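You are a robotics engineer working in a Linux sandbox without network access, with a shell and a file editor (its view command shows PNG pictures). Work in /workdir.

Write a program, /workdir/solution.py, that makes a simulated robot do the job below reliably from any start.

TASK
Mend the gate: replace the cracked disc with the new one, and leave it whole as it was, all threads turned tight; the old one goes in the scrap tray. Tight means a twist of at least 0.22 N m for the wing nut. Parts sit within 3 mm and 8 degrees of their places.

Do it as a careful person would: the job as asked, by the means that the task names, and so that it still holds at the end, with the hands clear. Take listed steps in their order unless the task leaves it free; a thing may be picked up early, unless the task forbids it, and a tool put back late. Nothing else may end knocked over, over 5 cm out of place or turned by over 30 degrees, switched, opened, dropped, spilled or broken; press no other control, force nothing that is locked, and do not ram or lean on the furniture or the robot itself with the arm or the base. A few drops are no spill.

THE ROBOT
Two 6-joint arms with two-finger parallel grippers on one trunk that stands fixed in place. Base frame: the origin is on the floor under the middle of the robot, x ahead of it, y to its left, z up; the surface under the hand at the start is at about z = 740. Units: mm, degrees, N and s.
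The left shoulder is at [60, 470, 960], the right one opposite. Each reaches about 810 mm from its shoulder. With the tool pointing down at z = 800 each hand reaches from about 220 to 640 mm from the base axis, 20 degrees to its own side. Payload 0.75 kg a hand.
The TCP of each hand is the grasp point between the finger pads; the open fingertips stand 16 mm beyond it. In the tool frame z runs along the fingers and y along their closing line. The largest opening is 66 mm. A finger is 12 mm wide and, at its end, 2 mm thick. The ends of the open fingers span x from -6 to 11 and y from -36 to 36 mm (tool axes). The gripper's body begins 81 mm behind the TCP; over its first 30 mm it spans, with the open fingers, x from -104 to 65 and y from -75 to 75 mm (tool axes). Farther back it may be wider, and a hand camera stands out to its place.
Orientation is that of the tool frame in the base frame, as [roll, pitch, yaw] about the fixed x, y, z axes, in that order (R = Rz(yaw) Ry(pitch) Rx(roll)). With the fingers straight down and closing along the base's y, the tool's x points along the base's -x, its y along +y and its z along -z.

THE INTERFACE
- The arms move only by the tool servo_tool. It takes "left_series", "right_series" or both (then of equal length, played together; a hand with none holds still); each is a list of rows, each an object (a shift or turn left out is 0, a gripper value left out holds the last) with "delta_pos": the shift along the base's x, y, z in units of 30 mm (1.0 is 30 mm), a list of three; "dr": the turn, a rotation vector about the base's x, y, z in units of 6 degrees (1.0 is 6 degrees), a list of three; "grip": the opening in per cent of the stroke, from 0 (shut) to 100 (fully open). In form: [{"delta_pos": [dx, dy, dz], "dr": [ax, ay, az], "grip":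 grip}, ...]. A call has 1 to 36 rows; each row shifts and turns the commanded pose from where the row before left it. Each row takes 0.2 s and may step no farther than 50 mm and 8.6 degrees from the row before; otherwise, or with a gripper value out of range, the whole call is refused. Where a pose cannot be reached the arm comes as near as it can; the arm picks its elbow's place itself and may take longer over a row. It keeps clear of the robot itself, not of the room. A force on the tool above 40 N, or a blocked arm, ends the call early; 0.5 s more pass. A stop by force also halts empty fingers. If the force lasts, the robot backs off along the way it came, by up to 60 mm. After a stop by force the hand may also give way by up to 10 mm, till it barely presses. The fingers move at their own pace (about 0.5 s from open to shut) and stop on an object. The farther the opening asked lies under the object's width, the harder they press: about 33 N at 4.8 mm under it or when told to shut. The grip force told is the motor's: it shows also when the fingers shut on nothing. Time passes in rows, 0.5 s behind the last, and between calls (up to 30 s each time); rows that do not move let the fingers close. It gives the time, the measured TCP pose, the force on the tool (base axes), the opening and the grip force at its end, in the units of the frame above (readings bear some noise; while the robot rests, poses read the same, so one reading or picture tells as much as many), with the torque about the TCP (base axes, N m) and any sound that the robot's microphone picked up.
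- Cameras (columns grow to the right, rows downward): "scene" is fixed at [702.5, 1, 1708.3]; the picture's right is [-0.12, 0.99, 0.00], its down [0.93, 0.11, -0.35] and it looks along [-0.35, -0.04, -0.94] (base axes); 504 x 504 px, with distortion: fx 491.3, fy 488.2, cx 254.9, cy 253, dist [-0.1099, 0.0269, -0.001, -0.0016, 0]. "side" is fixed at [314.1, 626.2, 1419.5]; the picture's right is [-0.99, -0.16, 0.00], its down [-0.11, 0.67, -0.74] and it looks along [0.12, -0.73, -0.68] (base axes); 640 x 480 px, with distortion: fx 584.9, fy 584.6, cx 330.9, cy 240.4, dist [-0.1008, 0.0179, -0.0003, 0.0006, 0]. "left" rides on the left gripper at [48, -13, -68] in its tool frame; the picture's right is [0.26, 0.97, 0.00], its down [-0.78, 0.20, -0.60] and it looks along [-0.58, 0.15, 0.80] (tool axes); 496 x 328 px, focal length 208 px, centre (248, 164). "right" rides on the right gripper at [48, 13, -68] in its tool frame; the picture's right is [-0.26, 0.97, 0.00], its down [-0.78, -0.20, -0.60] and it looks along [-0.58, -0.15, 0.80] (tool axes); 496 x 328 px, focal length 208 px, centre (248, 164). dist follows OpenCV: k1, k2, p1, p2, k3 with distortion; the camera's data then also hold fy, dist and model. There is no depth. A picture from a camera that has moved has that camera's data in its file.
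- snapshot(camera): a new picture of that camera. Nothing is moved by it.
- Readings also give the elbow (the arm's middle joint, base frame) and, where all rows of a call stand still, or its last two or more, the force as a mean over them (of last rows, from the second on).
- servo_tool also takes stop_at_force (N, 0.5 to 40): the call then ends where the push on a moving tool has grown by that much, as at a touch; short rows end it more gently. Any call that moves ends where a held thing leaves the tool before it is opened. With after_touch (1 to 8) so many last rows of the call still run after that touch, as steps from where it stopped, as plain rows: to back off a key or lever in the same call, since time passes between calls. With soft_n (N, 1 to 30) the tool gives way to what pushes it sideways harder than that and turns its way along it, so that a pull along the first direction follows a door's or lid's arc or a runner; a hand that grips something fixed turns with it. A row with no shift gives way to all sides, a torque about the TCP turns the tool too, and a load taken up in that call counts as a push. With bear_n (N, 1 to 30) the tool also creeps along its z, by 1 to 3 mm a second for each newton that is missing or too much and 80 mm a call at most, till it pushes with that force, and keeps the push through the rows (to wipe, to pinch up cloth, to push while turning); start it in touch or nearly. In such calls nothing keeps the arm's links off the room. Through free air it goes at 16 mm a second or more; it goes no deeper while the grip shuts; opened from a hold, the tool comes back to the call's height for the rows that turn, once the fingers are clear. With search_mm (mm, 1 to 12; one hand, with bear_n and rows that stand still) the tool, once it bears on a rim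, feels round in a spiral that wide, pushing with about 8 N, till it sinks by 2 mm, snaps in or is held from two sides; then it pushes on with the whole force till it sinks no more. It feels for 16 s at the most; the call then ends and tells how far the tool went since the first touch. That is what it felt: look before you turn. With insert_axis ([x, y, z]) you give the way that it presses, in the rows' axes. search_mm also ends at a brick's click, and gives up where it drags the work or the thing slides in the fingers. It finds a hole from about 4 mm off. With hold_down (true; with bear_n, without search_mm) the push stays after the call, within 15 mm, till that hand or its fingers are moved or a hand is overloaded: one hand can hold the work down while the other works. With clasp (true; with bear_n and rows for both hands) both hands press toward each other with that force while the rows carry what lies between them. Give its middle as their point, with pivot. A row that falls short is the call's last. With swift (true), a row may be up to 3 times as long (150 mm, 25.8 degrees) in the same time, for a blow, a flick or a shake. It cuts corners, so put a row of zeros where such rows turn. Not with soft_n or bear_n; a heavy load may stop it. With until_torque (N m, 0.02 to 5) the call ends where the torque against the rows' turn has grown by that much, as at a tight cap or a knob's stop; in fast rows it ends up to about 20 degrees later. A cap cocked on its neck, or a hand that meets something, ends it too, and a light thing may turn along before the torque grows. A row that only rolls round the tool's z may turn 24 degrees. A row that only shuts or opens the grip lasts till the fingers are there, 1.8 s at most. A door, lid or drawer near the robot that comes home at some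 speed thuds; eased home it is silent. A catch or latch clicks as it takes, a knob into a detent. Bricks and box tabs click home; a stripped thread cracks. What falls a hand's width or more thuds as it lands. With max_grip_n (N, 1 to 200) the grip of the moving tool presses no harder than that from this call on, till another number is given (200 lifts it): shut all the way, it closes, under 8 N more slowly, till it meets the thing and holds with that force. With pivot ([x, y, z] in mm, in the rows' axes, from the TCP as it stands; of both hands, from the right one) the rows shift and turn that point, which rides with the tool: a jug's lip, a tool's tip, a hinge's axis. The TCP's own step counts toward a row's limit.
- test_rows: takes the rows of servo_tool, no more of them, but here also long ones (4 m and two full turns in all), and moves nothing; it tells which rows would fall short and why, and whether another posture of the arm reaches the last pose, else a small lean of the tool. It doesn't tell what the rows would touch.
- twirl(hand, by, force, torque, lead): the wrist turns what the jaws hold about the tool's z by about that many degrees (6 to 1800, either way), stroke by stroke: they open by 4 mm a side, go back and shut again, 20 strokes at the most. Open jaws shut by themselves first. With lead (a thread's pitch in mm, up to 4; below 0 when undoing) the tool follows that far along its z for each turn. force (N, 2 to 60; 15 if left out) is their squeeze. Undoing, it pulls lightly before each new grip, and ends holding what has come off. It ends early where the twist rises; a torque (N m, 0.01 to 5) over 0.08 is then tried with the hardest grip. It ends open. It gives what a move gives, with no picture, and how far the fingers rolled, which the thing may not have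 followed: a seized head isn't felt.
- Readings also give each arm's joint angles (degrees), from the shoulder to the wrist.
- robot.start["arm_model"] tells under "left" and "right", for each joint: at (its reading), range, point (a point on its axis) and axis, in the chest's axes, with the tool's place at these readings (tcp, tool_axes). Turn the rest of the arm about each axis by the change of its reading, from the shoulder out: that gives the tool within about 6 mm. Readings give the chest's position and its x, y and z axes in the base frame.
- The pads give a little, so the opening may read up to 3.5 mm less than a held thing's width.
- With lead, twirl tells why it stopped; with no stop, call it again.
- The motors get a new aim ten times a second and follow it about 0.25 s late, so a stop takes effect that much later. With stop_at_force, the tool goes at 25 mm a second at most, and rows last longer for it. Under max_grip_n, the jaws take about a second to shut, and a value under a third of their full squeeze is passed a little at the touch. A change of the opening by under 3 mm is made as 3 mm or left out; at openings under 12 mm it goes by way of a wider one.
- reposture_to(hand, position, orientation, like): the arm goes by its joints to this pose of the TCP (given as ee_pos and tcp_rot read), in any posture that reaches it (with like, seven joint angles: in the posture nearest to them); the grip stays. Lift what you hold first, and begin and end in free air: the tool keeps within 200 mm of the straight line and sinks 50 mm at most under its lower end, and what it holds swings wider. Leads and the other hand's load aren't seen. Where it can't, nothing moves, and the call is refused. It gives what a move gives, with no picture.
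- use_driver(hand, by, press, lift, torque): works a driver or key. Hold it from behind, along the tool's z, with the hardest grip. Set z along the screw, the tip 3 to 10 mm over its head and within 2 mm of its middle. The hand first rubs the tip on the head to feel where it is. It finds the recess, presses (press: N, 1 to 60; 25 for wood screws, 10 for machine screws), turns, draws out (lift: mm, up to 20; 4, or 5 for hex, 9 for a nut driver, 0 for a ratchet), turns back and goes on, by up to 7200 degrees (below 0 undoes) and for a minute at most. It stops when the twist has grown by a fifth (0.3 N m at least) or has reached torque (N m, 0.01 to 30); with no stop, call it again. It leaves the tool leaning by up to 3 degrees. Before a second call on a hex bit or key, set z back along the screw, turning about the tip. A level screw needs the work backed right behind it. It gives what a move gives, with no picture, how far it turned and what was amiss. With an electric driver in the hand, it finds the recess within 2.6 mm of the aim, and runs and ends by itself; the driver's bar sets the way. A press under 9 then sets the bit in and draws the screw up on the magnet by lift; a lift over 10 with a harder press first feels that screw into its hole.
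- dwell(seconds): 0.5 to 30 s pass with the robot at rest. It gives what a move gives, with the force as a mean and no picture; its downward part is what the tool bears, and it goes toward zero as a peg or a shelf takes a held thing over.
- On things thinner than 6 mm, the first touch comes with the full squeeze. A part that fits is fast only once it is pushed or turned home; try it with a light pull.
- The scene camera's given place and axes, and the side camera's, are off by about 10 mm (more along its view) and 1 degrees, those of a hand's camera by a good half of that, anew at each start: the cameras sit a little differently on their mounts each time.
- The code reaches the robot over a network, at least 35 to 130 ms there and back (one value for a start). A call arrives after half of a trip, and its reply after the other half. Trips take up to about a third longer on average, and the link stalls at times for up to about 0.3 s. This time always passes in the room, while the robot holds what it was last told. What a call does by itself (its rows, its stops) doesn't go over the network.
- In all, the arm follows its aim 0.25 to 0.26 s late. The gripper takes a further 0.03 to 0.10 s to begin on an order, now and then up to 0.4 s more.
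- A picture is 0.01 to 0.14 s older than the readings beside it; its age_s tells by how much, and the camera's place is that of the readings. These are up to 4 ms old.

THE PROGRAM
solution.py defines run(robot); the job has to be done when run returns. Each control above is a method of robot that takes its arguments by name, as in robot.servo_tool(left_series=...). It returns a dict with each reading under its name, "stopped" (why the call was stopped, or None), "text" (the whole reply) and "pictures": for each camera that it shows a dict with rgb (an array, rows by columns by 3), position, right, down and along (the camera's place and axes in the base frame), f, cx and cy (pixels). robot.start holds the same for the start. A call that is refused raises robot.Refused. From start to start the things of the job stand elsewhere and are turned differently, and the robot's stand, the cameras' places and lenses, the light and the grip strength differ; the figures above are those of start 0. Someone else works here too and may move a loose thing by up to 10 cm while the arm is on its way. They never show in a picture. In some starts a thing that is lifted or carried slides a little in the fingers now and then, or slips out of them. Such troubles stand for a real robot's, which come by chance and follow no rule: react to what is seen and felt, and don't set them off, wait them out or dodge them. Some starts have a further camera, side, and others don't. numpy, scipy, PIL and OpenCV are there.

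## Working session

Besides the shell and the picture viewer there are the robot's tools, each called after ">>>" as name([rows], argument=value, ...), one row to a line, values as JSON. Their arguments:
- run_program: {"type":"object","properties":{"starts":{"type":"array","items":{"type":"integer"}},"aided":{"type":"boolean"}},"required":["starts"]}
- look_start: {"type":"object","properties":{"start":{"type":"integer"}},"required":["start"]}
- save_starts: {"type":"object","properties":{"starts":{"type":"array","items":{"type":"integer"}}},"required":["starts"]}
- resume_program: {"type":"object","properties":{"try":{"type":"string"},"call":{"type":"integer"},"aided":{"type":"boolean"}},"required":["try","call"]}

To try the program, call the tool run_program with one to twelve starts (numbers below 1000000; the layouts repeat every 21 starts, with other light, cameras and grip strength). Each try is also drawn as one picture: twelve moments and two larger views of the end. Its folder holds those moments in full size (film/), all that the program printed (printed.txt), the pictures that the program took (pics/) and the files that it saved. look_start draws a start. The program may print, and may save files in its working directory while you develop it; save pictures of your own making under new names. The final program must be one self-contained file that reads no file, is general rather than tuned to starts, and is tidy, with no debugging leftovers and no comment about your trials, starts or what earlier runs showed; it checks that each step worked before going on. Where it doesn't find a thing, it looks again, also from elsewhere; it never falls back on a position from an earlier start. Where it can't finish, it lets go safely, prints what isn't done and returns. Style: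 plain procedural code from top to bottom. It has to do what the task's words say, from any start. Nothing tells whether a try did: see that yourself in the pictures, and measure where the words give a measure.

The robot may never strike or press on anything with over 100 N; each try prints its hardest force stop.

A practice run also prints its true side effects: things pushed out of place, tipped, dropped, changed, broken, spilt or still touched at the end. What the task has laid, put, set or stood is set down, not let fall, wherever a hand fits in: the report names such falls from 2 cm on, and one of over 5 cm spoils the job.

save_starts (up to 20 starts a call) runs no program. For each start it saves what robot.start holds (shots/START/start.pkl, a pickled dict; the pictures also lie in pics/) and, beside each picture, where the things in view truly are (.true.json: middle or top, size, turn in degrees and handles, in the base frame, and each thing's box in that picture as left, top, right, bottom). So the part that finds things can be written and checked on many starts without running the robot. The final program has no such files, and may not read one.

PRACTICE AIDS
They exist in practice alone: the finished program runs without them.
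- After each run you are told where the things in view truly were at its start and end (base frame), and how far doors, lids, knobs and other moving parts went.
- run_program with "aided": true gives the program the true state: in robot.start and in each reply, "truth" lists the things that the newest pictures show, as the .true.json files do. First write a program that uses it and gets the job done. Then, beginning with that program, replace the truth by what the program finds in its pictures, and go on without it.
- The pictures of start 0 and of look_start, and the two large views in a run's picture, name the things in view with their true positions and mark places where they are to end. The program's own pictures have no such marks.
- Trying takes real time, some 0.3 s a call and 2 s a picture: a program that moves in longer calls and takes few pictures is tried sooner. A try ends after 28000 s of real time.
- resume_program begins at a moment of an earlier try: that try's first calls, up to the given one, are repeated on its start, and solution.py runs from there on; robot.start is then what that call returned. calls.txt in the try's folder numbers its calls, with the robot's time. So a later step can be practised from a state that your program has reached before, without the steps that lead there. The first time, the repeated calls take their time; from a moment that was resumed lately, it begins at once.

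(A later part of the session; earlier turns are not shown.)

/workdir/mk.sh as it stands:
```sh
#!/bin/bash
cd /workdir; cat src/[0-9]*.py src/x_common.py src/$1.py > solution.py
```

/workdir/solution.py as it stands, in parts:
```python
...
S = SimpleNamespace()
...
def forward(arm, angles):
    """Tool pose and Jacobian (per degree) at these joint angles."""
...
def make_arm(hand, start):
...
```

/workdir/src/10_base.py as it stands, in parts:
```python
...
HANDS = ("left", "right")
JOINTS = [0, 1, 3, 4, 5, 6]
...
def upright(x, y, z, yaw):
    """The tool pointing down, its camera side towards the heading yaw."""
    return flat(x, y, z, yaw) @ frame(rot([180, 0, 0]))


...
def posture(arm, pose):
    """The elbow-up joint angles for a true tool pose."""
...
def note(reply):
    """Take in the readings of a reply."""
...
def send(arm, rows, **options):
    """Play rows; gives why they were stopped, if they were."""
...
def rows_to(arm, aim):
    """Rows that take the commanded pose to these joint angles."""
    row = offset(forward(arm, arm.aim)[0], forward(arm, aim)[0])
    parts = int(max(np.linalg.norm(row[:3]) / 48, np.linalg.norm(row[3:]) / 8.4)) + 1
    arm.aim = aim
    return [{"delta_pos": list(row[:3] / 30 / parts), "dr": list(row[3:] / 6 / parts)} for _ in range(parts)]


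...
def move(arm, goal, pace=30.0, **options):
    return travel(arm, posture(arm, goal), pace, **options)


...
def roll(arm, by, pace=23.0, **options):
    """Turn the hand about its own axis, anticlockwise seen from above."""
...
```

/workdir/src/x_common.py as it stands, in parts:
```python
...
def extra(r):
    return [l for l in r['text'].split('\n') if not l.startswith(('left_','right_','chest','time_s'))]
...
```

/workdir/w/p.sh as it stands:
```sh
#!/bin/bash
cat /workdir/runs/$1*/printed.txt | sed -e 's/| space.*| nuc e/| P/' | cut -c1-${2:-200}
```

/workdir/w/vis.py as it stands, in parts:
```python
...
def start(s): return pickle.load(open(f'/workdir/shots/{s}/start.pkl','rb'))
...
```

>>> run_program(starts=[0], aided=true)

```text
start 0: the program ran to its end; ended at 389 s after 336 calls; force stops 1, the hardest at 47 N; side effects: eg nut is still touched; picture: runs/010_start0/film.png
truly, at the start (base frame, mm): nuc end panel middle [427.0, -33.0, 763.0], turned -95.0 degrees; new disc middle [547.0, 228.0, 749.0], turned -72.0 degrees; spacer middle [434.0, 48.0, 768.0], turned -95.0 degrees; wing nut middle [434.0, 48.0, 786.0], turned -95.0 degrees; cracked disc middle [434.0, 48.0, 766.0], turned -95.0 degrees; scrap top [425.0, -295.0, 744.0], turned -90.0 degrees; scrap tray middle [425.0, -295.0, 755.0], turned -90.0 degrees; entrance gate leaflet middle [745.0, -91.0, 873.0], turned -95.0 degrees
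truly, at the end (base frame, mm): nuc end panel middle [389.0, -71.0, 763.0], turned -62.0 degrees; new disc middle [547.0, 228.0, 749.0], turned -72.0 degrees; spacer middle [352.0, 1.0, 768.0], turned -59.0 degrees; wing nut middle [351.0, 1.0, 791.0], turned 15.0 degrees; cracked disc middle [352.0, 0.0, 766.0], turned -48.0 degrees; scrap top [426.0, -302.0, 744.0], turned -87.0 degrees; scrap tray middle [426.0, -302.0, 755.0], turned -87.0 degrees; entrance gate leaflet middle [745.0, -91.0, 873.0], turned -95.0 degrees
1.59 -3.76  7.87 -3.78 -4.45 -5.51] [405.77  52.32 -73.00] wing  [392.0, 22.0, 793.0] 14.0 1 | space [392.0, 22.0, 770.0] -65.0 1 | crack [392.0, 23.0, 768.0] -54.0 1 | nuc e [421.0, -53.0, 764.0] -69.0 1
 365.3 set24      tip [-0.26  1.33 37.70] tilt [-1.11  1.67] yaw -117  gap 44.2 0.0 F [11.0, -4.8, 17.6] [0.03, 0.16, -0.09] 
 366.8 grip       tip [ 6.36 -8.34 37.11] tilt [-1.16  0.45] yaw -117  gap 0.0 24.3 F [5.4, -6.2, 12.6] [-0.14, -0.04, 0.01] 
 368.7 turn180    tip [ 7.28 -0.01 37.53] tilt [ 1.35 -0.58] yaw 11  gap 0.0 23.7 F [9.5, -9.1, 15.7] [0.02, -0.24, -0.07] 
       shot 64 turn24 True [-1.98 -3.84  7.77 -3.61 -4.06 -6.77] [404.66  51.73 -70.79] wing  [390.0, 17.0, 791.0] 160.0 0 | space [390.0, 17.0, 768.0] -61.0 0 | crack [390.0, 18.0, 766.0] -51.0 0 | nuc e [423.0, -56.0, 763.0] -66.0 0
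 372.5 ret        tip [-1.43  2.46 38.12] tilt [-0.82  1.91] yaw -169  gap 45.8 0.0 F [4.6, -2.0, 12.3] [0.07, 0.39, 0.14] 
       shot 65 ret24 True [-3.59 -3.74  7.61 -3.58 -3.97 -8.00] [403.90  50.90 -69.68] wing  [377.0, 7.0, 791.0] 1.0 0 | space [378.0, 8.0, 768.0] -62.0 0 | crack [376.0, 7.0, 766.0] -51.0 0 | nuc e [410.0, -67.0, 763.0] -66.0 0
 379.2 set25      tip [ 0.90 -0.06 37.57] tilt [ 0.08  0.04] yaw -120  gap 44.9 0.0 F [8.5, -2.6, 25.4] [-0.31, 0.25, -0.11] 
 380.8 grip       tip [  6.03 -11.09  37.18] tilt [-0.13 -0.56] yaw -120  gap 0.0 24.8 F [0.9, -1.6, 20.5] [-0.09, 0.02, -0.04] 
 382.6 turn180    tip [ 8.19 -3.02 37.08] tilt [ 2.22 -1.80] yaw 5  gap 0.0 24.5 F [4.1, -3.0, 23.1] [-0.12, -0.41, -0.08] 
       shot 66 turn25 True [-4.30 -3.86  7.74 -3.28 -3.79 -8.50] [403.02  50.25 -68.16] wing  [371.0, 2.0, 791.0] 161.0 0 | space [371.0, 2.0, 768.0] -60.0 0 | crack [371.0, 1.0, 766.0] -50.0 0 | nuc e [406.0, -71.0, 763.0] -64.0 0
 386.3 ret        tip [-1.07  9.53 37.58] tilt [ 0.90  0.82] yaw -174  gap 45.3 0.0 F [8.9, -4.7, 18.7] [0.11, 0.41, 0.14] 
       shot 67 ret25 True [-5.28 -3.88  7.87 -3.05 -3.86 -9.24] [403.18  49.28 -67.87] wing  [365.0, -4.0, 791.0] 12.0 0 | space [365.0, -4.0, 768.0] -62.0 0 | crack [365.0, -5.0, 766.0] -51.0 0 | nuc e [399.0, -78.0, 763.0] -65.0 0
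 388.7 up         tip [-10.83   7.51  37.10] tilt [-2.80  4.77] yaw -175  gap 46.0 0.0 F [-10.0, 13.7, 1.0] [-0.38, -0.33, 0.04] 
       shot 68 up True [ -5.80  -3.91   7.87  -3.62  -5.01 -10.57] [398.96  53.31 -66.89] wing  [351.0, 1.0, 791.0] 15.0 0 | space [352.0, 1.0, 768.0] -59.0 0 | crack [352.0, 0.0, 766.0] -48.0 0 | nuc e [389.0, -71.0, 763.0] -62.0 0
```

```bash
cd /workdir && w/p.sh 010 190 | head -60
```

```text
left 73 True [ 0.48  0.03 -0.02 -2.74 -0.17 -1.21]
right 75 True [ 0.74  0.18 -0.35 -1.31 -0.24 -1.91]
hold posture [  37.30   32.28  110.22   55.23   23.45 -179.74] 393.43091823451397
       shot 0 hold True [ 0.61  0.12 -0.19 -1.41 -0.26 -2.42] [434.25  48.41 -95.06] wing  [434.0, 48.0, 786.0] -95.0 0 | P [427.0, -33.0, 763.0] -95.0 0
  11.2 hov        tip [179.44 -22.94  25.80] tilt [-3.93 27.67] yaw 88  gap 0.0 23.3 F [-4.5, -1.9, -2.3] [0.02, -0.18, -0.15] 
       shot 1 hold True [ 0.65  0.07 -0.09 -1.37 -0.24 -2.29] [434.13  48.22 -95.09] wing  [434.0, 48.0, 786.0] -95.0 0 | P [427.0, -33.0, 763.0] -95.0 0
  12.9 hold8      tip [181.81 -19.56   7.76] tilt [  2.98  27.94] yaw 85  gap 0.0 22.8 F [6.2, 3.6, -3.4] [-0.01, 0.16, 0.09] 
  13.9 hold0      tip [180.60 -18.17   2.49] tilt [  6.79  27.23] yaw 83  gap 0.0 23.0 F [6.3, 1.6, -0.7] [0.08, 0.22, 0.08] 
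  15.2 hold-8     tip [179.25 -16.77   2.68] tilt [ 13.45  25.51] yaw 79  gap 0.0 23.2 F [1.7, 1.5, 8.6] [0.08, 0.26, 0.08] 
  16.2 hold-16    tip [184.68 -16.30   3.56] tilt [ 20.28  22.16] yaw 77  gap 0.0 23.3 F [4.7, 4.9, 8.2] [0.2, 0.1, 0.08] 
       shot 2 held True [ 0.61 -0.02 -0.12 -1.34 -0.10 -2.55] [433.29  47.43 -94.56] wing  [433.0, 46.0, 786.0] -95.0 0 | P [426.0, -34.0, 763.0] -95.0 0
away -99.89353706719231 yaw -94.56343471240066
  19.8 high       tip [ -3.48  -5.14 121.90] tilt [-0.41  1.49] yaw 0  gap 29.9 0.1 F [-11.8, 14.0, -2.0] [-0.06, -0.12, 0.02] 
       shot 5  True [ 1.11  0.24 -0.19 -2.97 -0.02 -0.16] [432.49  48.09 -94.42] wing  [433.0, 46.0, 786.0] -94.0 0 | P [426.0, -35.0, 763.0] -94.0 0
       shot 6  True [ 1.10  0.20 -0.08 -3.00 -0.04 -0.24] [432.89  47.75 -94.44] wing  [433.0, 46.0, 786.0] -94.0 0 | P [426.0, -35.0, 763.0] -94.0 0
  23.3 hover      tip [  3.64   3.26  51.91] tilt [-0.97  0.63] yaw -0  gap 29.9 0.1 F [-8.3, 9.5, -0.9] [-0.09, -0.11, -0.01] 
       shot 7  True [ 1.05  0.16 -0.10 -3.02 -0.04 -0.27] [433.12  47.54 -94.46] wing  [433.0, 46.0, 786.0] -94.0 0 | P [426.0, -35.0, 763.0] -94.0 0
  28.8 settle     tip [ 0.37 -0.44 43.56] tilt [-1.27  1.31] yaw -0  gap 29.9 0.0 F [8.4, -7.4, 0.4] [-0.06, -0.16, 0.02] 
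       shot 8  True [ 0.95  0.17 -0.08 -2.94 -0.04 -0.32] [433.13  47.46 -94.43] wing  [432.0, 45.0, 786.0] -94.0 0 | P [426.0, -35.0, 763.0] -94.0 0
  30.5 glide      tip [-1.39 -0.52 25.58] tilt [-0.32  0.76] yaw -0  gap 29.9 0.0 F [8.0, -6.9, 0.3] [0.21, 0.19, -0.06] 
       shot 9  True [ 0.97  0.17 -0.01 -2.99 -0.15 -0.30] [433.24  47.36 -94.45] wing  [432.0, 45.0, 786.0] -94.0 0 | P [426.0, -35.0, 763.0] -94.0 0
  36.3 set0       tip [-0.76 -1.55 22.07] tilt [-0.60  0.17] yaw 0  gap 29.9 0.1 F [7.6, -9.5, -0.4] [0.22, 0.09, -0.04] 
  37.3 grip       tip [-0.98 -1.37 21.87] tilt [-0.60  0.17] yaw 0  gap 12.8 33.2 F [5.9, -6.8, 0.5] [0.18, 0.01, 0.0] 
       shot 10 grip False [ 0.97  0.17 -0.01 -2.99 -0.15 -0.30] [433.24  47.36 -94.45] wing  [431.0, 45.0, 786.0] -94.0 0 | P [425.0, -36.0, 763.0] -94.0 0
  38.9 turn85     tip [-0.62 -2.29 21.96] tilt [-1.14  0.07] yaw 41  gap 12.1 32.9 F [-6.9, 3.5, 0.2] [-0.06, -0.42, -0.1] 
       shot 11 turn0 True [ 0.88  0.20 -0.17 -3.04 -0.06 -0.45] [433.02  47.46 -94.29] wing  [431.0, 45.0, 786.0] -77.0 0 | P [425.0, -36.0, 763.0] -94.0 0
  42.6 ret        tip [-9.08 -0.42 21.96] tilt [-1.01 -0.21] yaw -138  gap 46.2 0.2 F [4.5, -5.1, -0.4] [0.02, -0.06, 0.0] 
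       shot 14 ret0 True [ 0.75  0.26 -0.27 -2.87 -0.08 -0.75] [432.80  47.39 -93.94] wing  [430.0, 45.0, 786.0] -82.0 0 | P [425.0, -36.0, 763.0] -94.0 0
  49.1 set1       tip [-1.85 -0.81 25.30] tilt [ 0.31 -0.11] yaw -96  gap 46.2 0.1 F [-4.3, 4.5, -1.0] [-0.2, -0.12, 0.01] 
  50.3 grip       tip [-0.64 -2.05 25.54] tilt [ 0.45  0.18] yaw -97  gap 12.1 32.4 F [-2.2, 0.9, -0.7] [-0.02, -0.02, 0.0] 
       shot 15 grip False [ 0.75  0.26 -0.27 -2.87 -0.08 -0.75] [432.80  47.39 -93.94] wing  [429.0, 46.0, 786.0] -34.0 0 | P [424.0, -35.0, 763.0] -93.0 0
  52.7 turn180    tip [  1.78   1.90  27.98] tilt [-0.15  0.28] yaw 40  gap 12.1 33.1 F [-12.8, 12.1, -2.0] [-0.03, -0.23, -0.11] 
       shot 16 turn1 True [ 0.72  0.34 -0.03 -2.67 -0.34 -0.71] [433.18  46.82 -93.89] wing  [431.0, 44.0, 788.0] 102.0 1 | P [425.0, -37.0, 764.0] -94.0 1
  56.4 ret        tip [-3.58  1.13 25.77] tilt [ 0.49 -0.23] yaw -139  gap 46.2 0.0 F [4.2, -4.7, -0.9] [0.03, 0.0, 0.03] 
       shot 17 ret1 True [ 0.72  0.12 -0.03 -2.59 -0.17 -0.71] [433.23  46.78 -93.90] wing  [431.0, 44.0, 786.0] 102.0 0 | P [426.0, -36.0, 763.0] -94.0 0
  62.8 set2       tip [-2.14 -0.93 23.23] tilt [ 0.47 -0.44] yaw -96  gap 46.2 0.2 F [7.8, -8.1, 1.6] [0.21, 0.11, -0.09] 
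  64.3 grip       tip [-1.00 -2.38 21.90] tilt [ 0.43 -0.64] yaw -96  gap 12.3 32.4 F [9.9, -11.3, 3.9] [0.37, 0.22, -0.05] 
  66.3 turn180    tip [  0.61   1.19  22.17] tilt [-0.27 -0.56] yaw 40  gap 12.1 32.1 F [5.4, -4.9, 4.2] [0.39, 0.09, -0.09] 
       shot 18 turn2 True [ 0.84  0.14 -0.06 -2.79 -0.06 -0.59] [433.21  46.97 -94.04] wing  [432.0, 45.0, 787.0] -80.0 0 | P [426.0, -36.0, 763.0] -94.0 0
  69.7 ret        tip [-4.09 -0.75 22.33] tilt [ 0.68 -0.31] yaw -138  gap 46.2 0.1 F [6.1, -6.4, 0.0] [0.16, 0.2, -0.01] 
       shot 19 ret2 True [ 0.83  0.14 -0.05 -2.68 -0.09 -0.70] [433.15  46.93 -93.90] wing  [432.0, 45.0, 787.0] -80.0 0 | P [426.0, -36.0, 763.0] -94.0 0
  72.5 set3       tip [-0.15 -0.06 27.33] tilt [ 0.54 -0.63] yaw -96  gap 46.2 0.0 F [-2.7, 2.4, 0.5] [0.14, 0.17, 0.02] 
  73.5 grip       tip [-0.26  0.62 27.26] tilt [ 0.86 -0.59] yaw -96  gap 12.1 33.0 F [-3.4, 3.2, -0.1] [0.16, 0.09, 0.02] 
  75.6 turn180    tip [  0.66   6.80  26.52] tilt [ 0.11 -1.06] yaw 41  gap 12.1 33.1 F [3.7, -2.1, -0.1] [0.36, 0.17, -0.08] 
       shot 20 turn3 True [ 1.10 -0.37  1.17 -2.44 -0.09  0.16] [435.22  45.46 -94.96] wing  [440.0, 42.0, 788.0] 104.0 0 | P [432.0, -39.0, 764.0] -96.0 0
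  79.2 ret        tip [-4.88 -4.85 22.73] tilt [ 0.71 -0.45] yaw -136  gap 46.2 0.0 F [8.6, -8.4, -1.4] [0.17, 0.2, 0.01] 
       shot 21 ret3 True [ 1.21 -0.64  1.50 -2.51 -0.48  0.42] [435.73  44.90 -95.05] wing  [440.0, 42.0, 787.0] 104.0 0 | P [432.0, -39.0, 763.0] -96.0 0
  86.2 set4       tip [  0.83   0.91  28.99] tilt [ 1.87 -1.96] yaw -95  gap 46.2 0.0 F [3.7, -5.6, 1.7] [0.12, 0.0, 0.03] 
  87.2 grip       tip [-0.37  0.43 27.19] tilt [ 1.67 -1.92] yaw -95  gap 12.1 33.0 F [4.0, -4.3, 4.5] [0.11, -0.07, -0.03] 
  89.3 turn180    tip [-0.69  1.69 26.67] tilt [-0.02 -2.49] yaw 43  gap 12.1 33.3 F [5.4, -4.5, 9.3] [0.42, 0.14, -0.16] 
       shot 22 turn4 True [ 1.39 -1.14  2.39 -2.68 -0.73  0.80] [436.70  44.54 -95.85] wing  [444.0, 41.0, 788.0] -75.0 0 | P [434.0, -40.0, 763.0] -97.0 0
  92.7 ret        tip [-5.97 -3.20 22.61] tilt [ 1.51 -1.35] yaw -134  gap 46.2 0.0 F [7.8, -8.0, -0.2] [0.14, 0.21, -0.01] 
       shot 23 ret4 True [ 1.42 -1.22  2.66 -2.73 -1.13  0.97] [437.20  44.00 -95.93] wing  [444.0, 41.0, 788.0] -75.0 0 | P [434.0, -40.0, 763.0] -97.0 0
  95.8 set5       tip [  0.22   0.41  27.19] tilt [ 2.41 -2.55] yaw -94  gap 46.2 0.1 F [7.0, -8.5, 0.0] [0.11, 0.22, 0.02] 
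  97.3 grip       tip [-0.51  0.58 26.53] tilt [ 2.57 -2.37] yaw -94  gap 12.1 31.4 F [-1.1, 0.3, 0.2] [-0.17, -0.05, -0.05] 
  99.4 turn180    tip [  0.02   3.79  26.32] tilt [ 0.73 -3.37] yaw 45  gap 12.1 31.2 F [7.7, -7.5, 7.1] [0.34, 0.11, -0.13] 
       shot 24 turn5 True [ 1.67 -1.72  3.52 -2.82 -1.27  1.54] [438.42  43.40 -96.83] wing  [449.0, 39.0, 788.0] 105.0 0 | P [437.0, -41.0, 763.0] -98.0 0
 102.8 ret        tip [-5.95 -1.91 26.13] tilt [ 2.97 -1.95] yaw -132  gap 46.2 0.0 F [6.1, -6.2, -0.3] [0.06, 0.18, 0.03] 
       shot 25 ret5 True [ 1.67 -1.78  3.82 -2.83 -1.75  1.71] [438.74  42.87 -96.75] wing  [449.0, 40.0, 788.0] 105.0 0 | P [437.0, -41.0, 763.0] -98.0 0
 108.7 set6       tip [  0.96   0.11  28.87] tilt [ 3.03 -3.75] yaw -93  gap 46.2 0.0 F [-10.6, 13.1, 0.4] [-0.05, -0.22, -0.04] 
```

View /workdir/runs/010_start0/film.png

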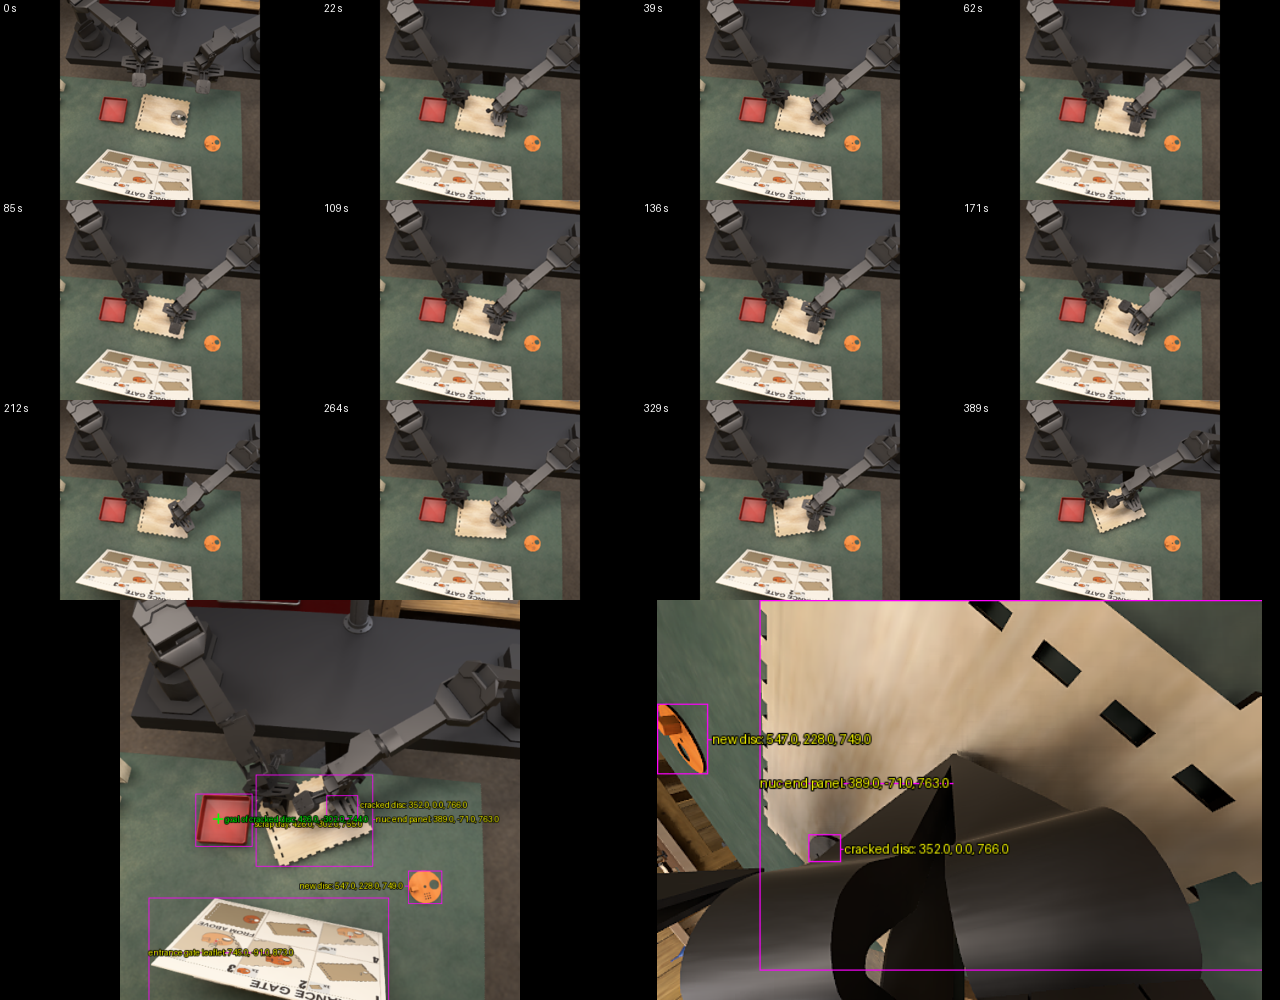

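```bash
cd /workdir && cat > w/c1.py <<'E'
import sys,pickle; sys.path.insert(0,'/workdir'); 
from solution import *
d=pickle.load(open('shots/0/start.pkl','rb')); S.reply=d
arm=make_arm('left',d)
L=[l for l in pickle.load(open('runs/007_start0/log.pkl','rb')) if isinstance(l,tuple)]
E=[];T=[]
for tag,t,aim,q,pos,F,M in L:
    J=forward(arm,q)[1]
    tau=np.degrees(J[:3].T@np.array(F))/1000+J[3:].T@np.array(M)
    E.append(aim-q);T.append(tau)
E=np.array(E);T=np.array(T)
for j in range(6):
    A=np.c_[E[:,j],np.ones(len(E))]; k,res,_,_=np.linalg.lstsq(A,T[:,j],rcond=None)
    print(j,'K Nm/deg',k,'rms',np.std(T[:,j]-A@k).round(3),'range',E[:,j].min().round(2),E[:,j].max().round(2))
for l,e,t in zip(L,E,T):
    if l[0] in('j1','j2'): print(l[0],l[3][1:3],e[1:3],t[1:3],end=' ; ' )
E
python w/c1.py; w/p.sh 010 190 | grep -A1 turn1[0-9][0-9] | grep shot | sed -e 's/.*turn/turn/' -e 's/True.*wing//' | cut -c1-50 | head -14
```

```text
turn1   [431.0, 44.0, 788.0] 102.0 1 | P [425.0, -
turn2   [432.0, 45.0, 787.0] -80.0 0 | P [426.0, -
turn3   [440.0, 42.0, 788.0] 104.0 0 | P [432.0, -
turn4   [444.0, 41.0, 788.0] -75.0 0 | P [434.0, -
turn5   [449.0, 39.0, 788.0] 105.0 0 | P [437.0, -
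turn6 False [ 1.67 -1.78  3.82 -2.83 -1.75  1.71] 
turn7 False [ 0.68 -0.51  4.07 -2.57 -4.83  0.47] 
turn8 False [ 0.68 -0.51  4.07 -2.57 -4.83  0.47] 
turn9 False [ 3.70 -0.36  1.24 -1.82  0.15  9.82] 
turn10   [483.0, 40.0, 790.0] -169.0 0 | P [458.0,
turn11   [474.0, 43.0, 800.0] -73.0 3 | P [461.0, 
turn12 False [ 4.26 -2.82  7.73 -2.83 -5.34  9.15]
turn13 False [ 4.26 -2.82  7.73 -2.83 -5.34  9.15]
turn14 False [ 4.26 -2.82  7.73 -2.83 -5.34  9.15]Traceback (most recent call last):
  File "/workdir/w/c1.py", line 13, in <module>
    A=np.c_[E[:,j],np.ones(len(E))]; k,res,_,_=np.linalg.lstsq(A,T[:,j],rcond=None)
            ~^^^^^
IndexError: too many indices for array: array is 1-dimensional, but 2 were indexed
```

```bash
cd /workdir && python - <<'E'
import pickle,glob
for r in sorted(glob.glob('runs/00[5-9]*')):
    try: L=pickle.load(open(r+'/log.pkl','rb'))
    except Exception as e: print(r,e); continue
    print(r,len(L),type(L[0]) if L else None)
E
sed -i 's/007_start0/008_start0/' w/c1.py; python w/c1.py
```

```text
runs/005_start0 7 <class 'dict'>
runs/006_start0 50 <class 'dict'>
runs/007_start0 34 <class 'dict'>
runs/008_start0 132 <class 'tuple'>
runs/008_start16 132 <class 'tuple'>
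runs/009_start0 0 None
runs/009_start16 0 None
0 K Nm/deg [-0.70 -0.07] rms 0.282 range -0.41 0.13
1 K Nm/deg [-0.37 -0.47] rms 1.544 range -4.1 -0.53
2 K Nm/deg [ 0.59 -1.39] rms 2.583 range 0.05 3.68
3 K Nm/deg [-0.11  0.01] rms 0.124 range -0.75 0.7
4 K Nm/deg [-1.10 -3.20] rms 1.781 range -3.77 -0.62
5 K Nm/deg [-0.02 -0.00] rms 0.027 range -0.96 1.04
j1 [ 49.76  48.92] [-1.91  2.21] [ 2.22  2.58] ; j1 [ 49.63  48.73] [-1.28  2.39] [ 2.74  4.71] ; j1 [ 49.71  48.70] [-0.86  2.42] [-1.94 -2.35] ; j1 [ 49.89  48.97] [-0.53  2.15] [-2.26 -1.65] ; j1 [ 50.53  49.12] [-0.67  2.00] [ 0.01  1.38] ; j1 [ 51.25  49.02] [-0.90  2.10] [ 2.49  4.94] ; j1 [ 51.22  49.09] [-1.37  2.03] [-1.37 -2.45] ; j1 [ 51.27  49.02] [-1.91  2.10] [-0.85 -1.95] ; j1 [ 51.22  49.16] [-2.36  1.96] [-1.69 -4.26] ; j1 [ 51.14  49.28] [-2.79  1.84] [ 0.40 -1.02] ; j1 [ 51.14  48.82] [-3.29  2.30] [ 3.01  2.23] ; j1 [ 50.76  48.74] [-3.40  2.38] [ 1.60 -0.39] ; j1 [ 50.63  48.37] [-3.77  2.75] [ 2.74  2.00] ; j1 [ 49.51  48.64] [-3.16  2.49] [-1.74 -4.95] ; j1 [ 49.39  48.14] [-3.53  2.98] [-0.74 -3.28] ; j1 [ 49.13  47.44] [-3.77  3.68] [ 2.92  2.67] ; j1 [ 48.95  47.48] [-4.10  3.64] [ 1.73 -0.02] ; j1 [ 48.22  47.59] [-3.86  3.53] [-1.06 -3.95] ; j1 [ 48.06  47.76] [-3.20  3.36] [-1.13 -3.22] ; j1 [ 48.00  48.29] [-2.65  2.83] [ 1.00  0.78] ; j1 [ 48.00  48.31] [-2.15  2.81] [-1.06 -2.04] ; j1 [ 47.94  48.88] [-1.58  2.24] [ 2.26  3.58] ; j1 [ 47.97  48.90] [-1.11  2.22] [ 0.28  0.54] ; j1 [ 48.08  49.04] [-0.72  2.08] [-2.02 -2.35] ; j2 [ 48.05  49.24] [-0.70  2.13] [-2.14 -2.49] ; j2 [ 47.99  49.58] [-0.63  2.04] [ 0.32  1.12] ; j2 [ 48.00  50.09] [-0.65  1.78] [-1.70 -1.43] ; j2 [ 48.06  50.02] [-0.70  2.10] [-2.26 -2.10] ; j2 [ 48.11  49.97] [-0.76  2.40] [-0.47  0.37] ; j2 [ 48.12  50.22] [-0.76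  2.40] [-0.68  0.22] ; j2 [ 48.15  50.19] [-0.80  2.18] [-1.86 -1.39] ; j2 [ 48.24  50.21] [-0.88  1.91] [ 2.49  5.09] ; j2 [ 48.49  49.48] [-1.13  2.39] [ 2.79  4.95] ; j2 [ 48.73  48.77] [-1.38  2.85] [ 2.34  4.73] ; j2 [ 48.70  48.85] [-1.35  2.52] [ 0.13  1.28] ; j2 [ 48.78  48.66] [-1.42  2.46] [ 2.63  4.73] ; j2 [ 48.80  48.41] [-1.44  2.46] [-0.08 -0.31] ; j2 [ 48.71  48.07] [-1.36  2.55] [ 2.71  4.77] ; j2 [ 48.78  47.72] [-1.43  2.65] [-1.94 -2.56] ; j2 [ 48.81  47.70] [-1.46  2.42] [ 0.98  2.44] ; j2 [ 48.88  47.21] [-1.52  2.66] [ 2.48  4.70] ; j2 [ 48.87  47.18] [-1.52  2.44] [ 0.73  1.79] ; j2 [ 48.86  47.19] [-1.50  2.68] [ 0.95  2.04] ; j2 [ 48.86  47.84] [-1.50  2.28] [-2.44 -3.48] ; j2 [ 48.96  47.74] [-1.61  2.63] [-0.71 -1.00] ; j2 [ 48.87  48.60] [-1.52  2.02] [ 0.87  1.14] ; j2 [ 48.75  48.83] [-1.39  2.04] [ 1.39  1.97] ; j2 [ 48.81  48.74] [-1.45  2.38] [-1.62 -2.68] ; 
```

```bash
cd /workdir && sed -n 3,60p runs/009_start0/printed.txt | cut -c1-150 | grep -v '^       ' 
```

```text
down        6.3 [ 0.16 -0.24  0.27 -0.43 -1.25  0.16] [ 47.10  50.90  49.60   3.30  81.60 -46.50] [431.7, 53.1, 849.6] [-12.2, 12.5, -0.9]
down        7.2 [ 0.23  0.12  1.06 -0.73 -1.86  0.45] [ 47.30  52.20  52.20   3.00  77.20 -46.10] [431.5, 52.6, 822.7] [3.3, -2.8, 3.5]
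park        8.0 [ 0.21 -0.58  0.95 -0.74 -1.67  0.44] [ 47.30  52.30  52.30   3.00  77.00 -46.10] [431.3, 52.5, 821.4] [3.9, -4.5, 1.7]
dwell      10.6 [ 0.17 -0.54  0.75 -0.67 -1.58  0.39] [ 47.30  52.30  52.40   3.00  77.00 -46.10] [430.8, 52.8, 820.8] [1.0, -1.0, 1.0]
dwell      11.7 [ 0.17 -0.57  0.82 -0.67 -1.62  0.29] [ 47.30  52.30  52.40   3.00  77.00 -46.10] [430.9, 52.7, 820.9] [-6.2, 6.4, -0.1]
dwell      12.8 [ 0.16 -0.59  0.86 -0.67 -1.64  0.28] [ 47.30  52.30  52.40   3.00  77.00 -46.10] [430.9, 52.6, 820.9] [-5.7, 6.7, 0.8]
dwell      13.9 [ 0.19 -0.54  0.76 -0.74 -1.53  0.34] [ 47.30  52.30  52.30   3.00  77.00 -46.10] [431.0, 52.6, 820.9] [-6.1, 7.1, -0.3]
dwell      15.0 [ 0.19 -0.56  0.80 -0.74 -1.55  0.33] [ 47.30  52.30  52.30   3.00  77.00 -46.10] [431.0, 52.5, 820.9] [-5.0, 5.5, 0.0]
dwell      16.1 [ 0.19 -0.56  0.80 -0.74 -1.55  0.33] [ 47.30  52.30  52.30   3.00  77.00 -46.10] [431.0, 52.5, 820.9] [-3.7, 5.6, 0.6]
elb        16.9 [ 0.18 -0.62  1.12 -0.67 -1.87  0.31] [ 47.30  52.40  52.60   3.00  76.80 -46.10] [430.8, 52.9, 819.4] [5.9, -7.1, 2.3]
elb        17.8 [ 0.21 -0.63  1.22 -0.60 -1.89  0.44] [ 47.30  52.40  53.00   2.80  76.30 -46.10] [431.0, 53.5, 817.2] [5.3, -7.0, 1.9]
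elb        18.6 [ 0.19 -0.63  1.11 -0.61 -1.79  0.36] [ 47.30  52.40  53.60   2.80  75.70 -46.10] [430.3, 54.0, 814.2] [5.7, -5.4, 2.5]
elb        19.4 [ 0.20 -0.61  0.57 -0.61 -1.26  0.36] [ 47.30  52.40  53.60   2.80  75.70 -46.10] [430.3, 54.1, 814.1] [-3.8, 4.2, 0.1]
elb        20.2 [ 0.17 -0.70  0.37 -0.53 -1.32  0.29] [ 47.30  52.40  53.40   2.80  76.20 -46.10] [429.8, 54.6, 814.8] [-10.1, 11.3, -0.9]
elb        21.0 [ 0.19 -0.70 -0.04 -0.59 -1.13  0.42] [ 47.30  52.40  53.30   2.80  76.50 -46.10] [429.4, 55.1, 815.3] [-10.0, 10.4, -2.0]
elbslow    23.6 [ 0.20 -0.64  0.46 -0.60 -1.55  0.43] [ 47.30  52.40  53.20   2.80  76.50 -46.10] [429.7, 54.8, 815.9] [-5.2, 7.7, 0.1]
elbslow    25.5 [ 0.19 -0.69  1.04 -0.53 -1.72  0.42] [ 47.30  52.40  53.20   2.80  76.00 -46.10] [430.8, 53.9, 815.7] [5.2, -4.3, 1.2]
elbslow    27.3 [ 0.20 -0.66  1.04 -0.61 -1.68  0.37] [ 47.30  52.40  53.60   2.80  75.60 -46.10] [430.3, 54.1, 813.5] [4.4, -4.8, 1.2]
elbslow    29.1 [ 0.17 -0.71  0.58 -0.54 -1.24  0.32] [ 47.30  52.40  53.60   2.80  75.60 -46.10] [430.2, 54.2, 813.2] [1.9, -0.8, 0.2]
elbslow    30.9 [ 0.18 -0.67  0.26 -0.53 -1.39  0.40] [ 47.30  52.40  53.40   2.80  76.30 -46.10] [429.4, 55.2, 814.6] [-9.0, 8.7, -1.4]
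elbslow    32.8 [ 0.18 -0.65  0.12 -0.52 -1.12  0.39] [ 47.30  52.40  53.00   2.80  76.60 -46.10] [430.1, 54.5, 816.5] [-2.0, 3.4, -0.3]
roll23     35.0 [ 0.03 -0.67 -0.57  0.43 -0.21  0.71] [  47.50   52.40   53.80    1.90   75.60  133.60] [431.2, 55.9, 812.8] [0.2, 0.8, -1.4]
roll23     37.2 [ 0.14 -0.64  0.44 -0.54 -1.43 -0.17] [ 47.40  52.40  52.70   2.80  76.90 -45.50] [430.1, 53.8, 818.3] [-4.4, 4.7, 0.4]
roll23     39.4 [-0.01 -0.71 -0.19  0.50 -0.75  0.53] [  47.50   52.40   53.50    1.80   76.00  133.70] [431.0, 55.9, 814.3] [-7.1, 8.8, -0.8]
roll23     41.6 [ 0.08 -0.65  0.78 -0.47 -1.68 -0.36] [ 47.40  52.40  52.40   2.80  77.10 -45.50] [430.3, 53.0, 819.9] [-6.1, 6.2, 0.3]
roll8      46.8 [-0.10 -0.67 -0.24  0.57 -0.80  0.22] [  47.60   52.40   53.50    1.80   76.10  134.00] [430.3, 55.7, 814.4] [-1.3, 2.3, -0.2]
roll8      52.0 [ 0.11 -0.62  0.45 -0.53 -1.47  0.10] [ 47.40  52.40  52.70   2.80  76.90 -45.80] [429.9, 53.7, 818.5] [-9.9, 11.1, -0.3]
```

```bash
cd /workdir && cat > src/x6.py <<'E'
def rec(arm,tag):
    r=S.reply; h=arm.hand; q=np.array(r[h+'_joint angles'])[JOINTS]; print('%-7s'%tag,'q',q,'aim-q',arm.aim-q,'sol-q',arm.angles-q)
def raw(arm,dq,n=1,tag=''):
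    rows=[]
    for i in range(n): rows+=rows_to(arm,arm.aim+np.array(dq)/n)
    send(arm,rows); rec(arm,tag)
def experiment(robot):
    d=robot.start; S.robot=robot; S.reply=d
    S.arms=[make_arm(h,d) for h in HANDS]; S.state=np.zeros(15)
    arm=S.arms[0]; print({k:v for k,v in d['arm_model']['left'].items()})
    rec(arm,'start'); send(arm,[{}]); rec(arm,'empty'); print(extra(S.reply))
    move(S.arms[1],upright(300,-330,960,180))
    for by in (-180,180,-180,180): roll(arm,by); rec(arm,'roll')
    g=upright(430,50,850,40)
    r=note(robot.reposture_to(hand='left',position=list(g[:3,3]),orientation=list(Rotation.from_matrix(g[:3,:3]).as_euler('xyz',degrees=True))))
    print(extra(r),r['time_s'],r['left_ee_pos'],r['left_tcp_rot']); arm.aim=posture(arm,g); rec(arm,'repos')
    for by in (180,-180,180,-180): roll(arm,by); rec(arm,'roll')
    for s in [1]*5+[-1]*10+[1]*5: raw(arm,np.eye(6)[2]*.4*s,tag='elb')
    for s in [1]*5+[-1]*10+[1]*5: raw(arm,np.eye(6)[1]*.8*s,tag='sh')
E
./mk.sh x6
```

```text
(no output)
```

>>> run_program(starts=[0])

```text
start 0: the program ran to its end; ended at 56 s after 51 calls; force stops 0; side effects: none; picture: runs/011_start0/film.png
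truly, at the start (base frame, mm): nuc end panel middle [427.0, -33.0, 763.0], turned -95.0 degrees; new disc middle [547.0, 228.0, 749.0], turned -72.0 degrees; spacer middle [434.0, 48.0, 768.0], turned -95.0 degrees; wing nut middle [434.0, 48.0, 786.0], turned -95.0 degrees; cracked disc middle [434.0, 48.0, 766.0], turned -95.0 degrees; scrap top [425.0, -295.0, 744.0], turned -90.0 degrees; scrap tray middle [425.0, -295.0, 755.0], turned -90.0 degrees; entrance gate leaflet middle [745.0, -91.0, 873.0], turned -95.0 degrees
truly, at the end (base frame, mm): nuc end panel middle [427.0, -33.0, 763.0], turned -95.0 degrees; new disc middle [547.0, 228.0, 749.0], turned -72.0 degrees; spacer middle [434.0, 48.0, 768.0], turned -95.0 degrees; wing nut middle [434.0, 48.0, 786.0], turned -95.0 degrees; cracked disc middle [434.0, 48.0, 766.0], turned -95.0 degrees; scrap top [425.0, -295.0, 744.0], turned -90.0 degrees; scrap tray middle [425.0, -295.0, 755.0], turned -90.0 degrees; entrance gate leaflet middle [745.0, -91.0, 873.0], turned -95.0 degrees; honey section middle [320.0, -665.0, 794.0], turned -88.0 degrees; honey section middle [408.0, -669.0, 794.0], turned -91.0 degrees; honey section middle [496.0, -665.0, 794.0], turned -89.0 degrees
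m-q [ 0.03 -0.58 -0.65 -0.01  0.03  0.10] sol-q [ 0.05 -0.01 -0.04  0.00  0.05  0.01]
sh      q [ 48.60  52.40  53.30   0.00  77.70 -91.50] aim-q [ 0.03  0.02 -0.75 -0.01  0.53  0.10] sol-q [ 0.05 -0.03  0.12  0.01 -0.09  0.01]
sh      q [ 48.60  53.40  53.40  -0.10  78.00 -91.50] aim-q [ 0.03 -0.18 -0.85  0.09  0.23  0.10] sol-q [ 0.06  0.04 -0.15  0.07  0.11  0.02]
sh      q [ 48.60  53.60  53.30  -0.10  78.20 -91.50] aim-q [ 0.03 -1.18 -0.75  0.09  0.03  0.10] sol-q [ 0.05  0.08 -0.15  0.07  0.07  0.02]
sh      q [ 48.60  53.60  53.20  -0.10  78.30 -91.50] aim-q [ 0.03 -1.98 -0.65  0.09 -0.07  0.10] sol-q [ 0.05  0.04 -0.07  0.07  0.03  0.02]
sh      q [ 48.60  53.60  52.90  -0.10  78.30 -91.50] aim-q [ 0.03 -2.78 -0.35  0.09 -0.07  0.10] sol-q [ 0.06 -0.03  0.04  0.07 -0.00  0.02]
sh      q [ 48.60  53.10  52.90  -0.10  78.40 -91.50] aim-q [ 0.03 -3.08 -0.35  0.09 -0.17  0.10] sol-q [ 0.03 -0.03  0.03  0.08 -0.00 -0.01]
sh      q [ 48.60  52.10  52.90  -0.10  78.30 -91.50] aim-q [ 0.03 -2.88 -0.35  0.09 -0.07  0.10] sol-q [ 0.07  0.09 -0.05  0.01 -0.04  0.05]
sh      q [ 48.60  51.20  52.80  -0.10  78.10 -91.50] aim-q [ 0.03 -2.78 -0.25  0.09  0.13  0.10] sol-q [ 0.05  0.06 -0.04  0.04 -0.02  0.02]
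sh      q [ 48.60  50.60  52.80  -0.10  78.10 -91.50] aim-q [ 0.03 -2.98 -0.25  0.09  0.13  0.10] sol-q [ 0.04  0.08 -0.02  0.05  0.04  0.01]
sh      q [ 48.60  50.50  51.90  -0.10  78.90 -91.50] aim-q [ 0.03 -3.68  0.65  0.09 -0.67  0.10] sol-q [ 0.04  0.03 -0.03  0.06 -0.00  0.01]
sh      q [ 48.60  49.40  51.80  -0.10  78.70 -91.50] aim-q [ 0.03 -3.38  0.75  0.09 -0.47  0.10] sol-q [ 0.03  0.07 -0.10  0.10  0.02 -0.01]
sh      q [ 48.60  48.50  51.90  -0.10  78.70 -91.50] aim-q [ 0.03 -3.28  0.65  0.09 -0.47  0.10] sol-q [ 0.06  0.08 -0.10  0.02  0.02  0.03]
sh      q [ 48.60  48.50  52.50  -0.10  78.30 -91.50] aim-q [ 0.03 -2.48  0.05  0.09 -0.07  0.10] sol-q [ 0.03 -0.05  0.10  0.01 -0.15  0.01]
sh      q [ 48.60  48.50  52.60  -0.10  78.30 -91.50] aim-q [ 0.03 -1.68 -0.05  0.09 -0.07  0.10] sol-q [ 0.03  0.01 -0.08  0.01  0.06  0.01]
sh      q [ 48.60  48.50  52.70  -0.10  78.20 -91.50] aim-q [ 0.03 -0.88 -0.15  0.09  0.03  0.10] sol-q [ 0.01 -0.01  0.04  0.11 -0.03 -0.03]
sh      q [ 48.60  49.10  52.80  -0.10  78.50 -91.50] aim-q [ 0.03 -0.68 -0.25  0.09 -0.27  0.10] sol-q [ 0.01  0.01  0.01  0.08 -0.02 -0.03]
sh      q [ 48.60  49.20  53.10  -0.10  78.00 -91.50] aim-q [ 0.03  0.02 -0.55  0.09  0.23  0.10] sol-q [ 0.01 -0.03  0.11  0.09 -0.07 -0.03]
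```

```bash
cd /workdir && head -36 runs/011_start0/printed.txt | sed -e 's/sol-q.*//' | cut -c1-1200
```

```text
{'at': [52.17, 18.54, 0.0, 75.39, 0.11, 86.79, 51.91], 'range': [[-175.0, 175.0], [-104.0, 70.0], [0.0, 0.0], [2.0, 178.0], [-175.0, 175.0], [-105.0, 126.0], [-175.0, 175.0]], 'point': [[60.0, 470.0, -48.0], [60.0, 470.0, 0.0], [60.0, 470.0, 0.0], [153.1, 350.1, 265.5], [275.5, 192.5, 251.8], [336.7, 113.7, 244.9], [335.7, 114.6, 140.2]], 'axis': [[0.0, 0.0, -1.0], [0.7899, 0.6133, 0.0], [0.0, 0.0, 0.0], [0.7899, 0.6133, 0.0], [-0.6118, 0.788, 0.0685], [0.7898, 0.6134, -0.002], [0.0093, -0.0087, 0.9999]], 'slides': [False, False, False, False, False, False, False], 'tcp': [334.9, 115.4, 45.2], 'tool_axes': [[-1.0, 0.0037, 0.0085], [0.0038, 1.0, 0.0087], [-0.0085, 0.0087, -0.9999]]}
start   q [ 52.20  18.50  75.40   0.10  86.80  51.90] aim-q [ 0.01 -0.43  0.74 -0.11 -1.00  0.27] 
empty   q [ 52.20  18.50  75.40   0.10  86.80  51.90] aim-q [ 0.01 -0.43  0.74 -0.11 -1.00  0.27] 
["left joints allow a turn about the tool's z of: [220.0, -120.0]"]
roll    q [  52.10   18.70   74.60    0.20   88.10 -127.40] aim-q [ 0.11 -0.63  1.54 -0.21 -2.30 -0.43] 
roll    q [ 52.00  18.70  75.20   0.10  86.90  51.20] aim-q [ 0.21 -0.63  0.94 -0.11 -1.10  0.97] 
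roll    q [  52.10   18.80   74.50    0.00   88.20 -127.20] aim-q [ 0.11 -0.73  1.64 -0.01 -2.40 -0.63] 
roll    q [ 52.10  18.80  75.00   0.20  87.00  51.20] aim-q [ 0.11 -0.73  1.14 -0.21 -1.20  0.97] 
[] 14.6 [426.3, 52.4, 841.6] [-178.6, 0.1, 40.1]
repos   q [ 48.80  49.90  52.90   0.00  78.60 -91.20] aim-q [-0.17 -0.68 -0.35 -0.01 -0.37 -0.20] 
roll    q [ 48.70  50.20  52.90   0.00  77.90  88.10] aim-q [-0.07 -0.98 -0.35 -0.01  0.33  0.50] 
roll    q [ 48.70  50.20  52.90   0.10  78.10 -90.90] aim-q [-0.07 -0.98 -0.35 -0.11  0.13 -0.50] 
roll    q [ 48.60  50.20  53.00   0.10  78.10  87.60] aim-q [ 0.03 -0.98 -0.45 -0.11  0.13  1.00] 
roll    q [ 48.60  50.20  53.30   0.10  78.10 -90.60] aim-q [ 0.03 -0.98 -0.75 -0.11  0.13 -0.80] 
elb     q [ 48.60  50.20  53.50   0.00  77.90 -91.20] aim-q [ 0.03 -0.98 -0.55 -0.01  0.33 -0.20] 
elb     q [ 48.60  50.20  53.80   0.00  77.80 -91.50] aim-q [ 0.03 -0.98 -0.45 -0.01  0.43  0.10] 
elb     q [ 48.60  50.20  54.00   0.00  77.80 -91.50] aim-q [ 0.03 -0.98 -0.25 -0.01  0.43  0.10] 
elb     q [ 48.60  50.20  54.50   0.00  77.80 -91.50] aim-q [ 0.03 -0.98 -0.35 -0.01  0.43  0.10] 
elb     q [ 48.60  50.20  54.50   0.00  78.10 -91.50] aim-q [ 0.03 -0.98  0.05 -0.01  0.13  0.10] 
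elb     q [ 48.60  50.20  54.50  -0.10  78.40 -91.50] aim-q [ 0.03 -0.98 -0.35  0.09 -0.17  0.10] 
elb     q [ 48.60  50.20  54.10  -0.10  78.40 -91.50] aim-q [ 0.03 -0.98 -0.35  0.09 -0.17  0.10] 
elb     q [ 48.60  50.20  54.10  -0.10  78.40 -91.50] aim-q [ 0.03 -0.98 -0.75  0.09 -0.17  0.10] 
elb     q [ 48.60  50.20  54.00   0.10  78.40 -91.50] aim-q [ 0.03 -0.98 -1.05 -0.11 -0.17  0.10] 
elb     q [ 48.60  50.30  53.40   0.10  78.30 -91.50] aim-q [ 0.03 -1.08 -0.85 -0.11 -0.07  0.10] 
elb     q [ 48.60  50.30  52.90   0.10  77.90 -91.50] aim-q [ 0.03 -1.08 -0.75 -0.11  0.33  0.10] 
elb     q [ 48.60  50.30  52.30   0.10  78.40 -91.50] aim-q [ 0.03 -1.08 -0.55 -0.11 -0.17  0.10] 
elb     q [ 48.60  50.30  51.40   0.10  78.60 -91.50] aim-q [ 0.03 -1.08 -0.05 -0.11 -0.37  0.10] 
elb     q [ 48.60  50.30  51.30   0.00  78.50 -91.50] aim-q [ 0.03 -1.08 -0.35 -0.01 -0.27  0.10] 
elb     q [ 48.60  50.30  51.20   0.00  78.50 -91.50] aim-q [ 0.03 -1.08 -0.65 -0.01 -0.27  0.10] 
elb     q [ 48.60  50.30  51.20   0.00  78.10 -91.50] aim-q [ 0.03 -1.08 -0.25 -0.01  0.13  0.10] 
elb     q [ 48.60  50.30  51.30   0.00  78.40 -91.50] aim-q [ 0.03 -1.08  0.05 -0.01 -0.17  0.10] 
elb     q [ 48.60  50.30  51.60   0.00  78.20 -91.50] aim-q [ 0.03 -1.08  0.15 -0.01  0.03  0.10] 
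elb     q [ 48.60  50.30  51.80   0.00  78.30 -91.50] aim-q [ 0.03 -1.08  0.35 -0.01 -0.07  0.10] 
elb     q [ 48.60  50.30  52.60   0.00  78.10 -91.50] aim-q [ 0.03 -1.08 -0.05 -0.01  0.13  0.10] 
sh      q [ 48.60  50.30  53.20   0.00  77.70 -91.50] aim-q [ 0.03 -0.28 -0.65 -0.01  0.53  0.10] 
sh      q [ 48.60  50.80  53.40   0.00  77.70 -91.50] aim-q [ 0.03  0.02 -0.85 -0.01  0.53  0.10] 
```

```bash
cd /workdir && cat > src/x6.py <<'E'
def raw(arm,dq,wig):
    rows=rows_to(arm,arm.aim+np.array(dq))
    for w in wig: rows+=rows_to(arm,arm.aim+np.eye(6)[5]*w)
    send(arm,rows)
    return arm.aim-np.array(S.reply[arm.hand+'_joint angles'])[JOINTS]
def experiment(robot):
    d=robot.start; S.robot=robot; S.reply=d
    S.arms=[make_arm(h,d) for h in HANDS]; S.state=np.zeros(15)
    arm=S.arms[0]
    move(S.arms[1],upright(300,-330,960,180))
    g=upright(430,50,850,40)
    r=note(robot.reposture_to(hand='left',position=list(g[:3,3]),orientation=list(Rotation.from_matrix(g[:3,:3]).as_euler('xyz',degrees=True))))
    arm.aim=posture(arm,g); raw(arm,[0,-.6,0,0,0,0],[])
    np.set_printoptions(precision=1,linewidth=250)
    for j,st,n in ((2,.3,4),(4,.2,4),(1,.7,4)):
      for wig in ([],[0,0,0,0],[2,-4,4,-2]):
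        E=np.array([raw(arm,np.eye(6)[j]*st*s,wig) for s in [1]*n+[-1]*2*n+[1]*n]); print('joint',j,wig)
        for k in (1,2,4): print('  ',k,E[:,k])
E
./mk.sh x6
```

```text
(no output)
```

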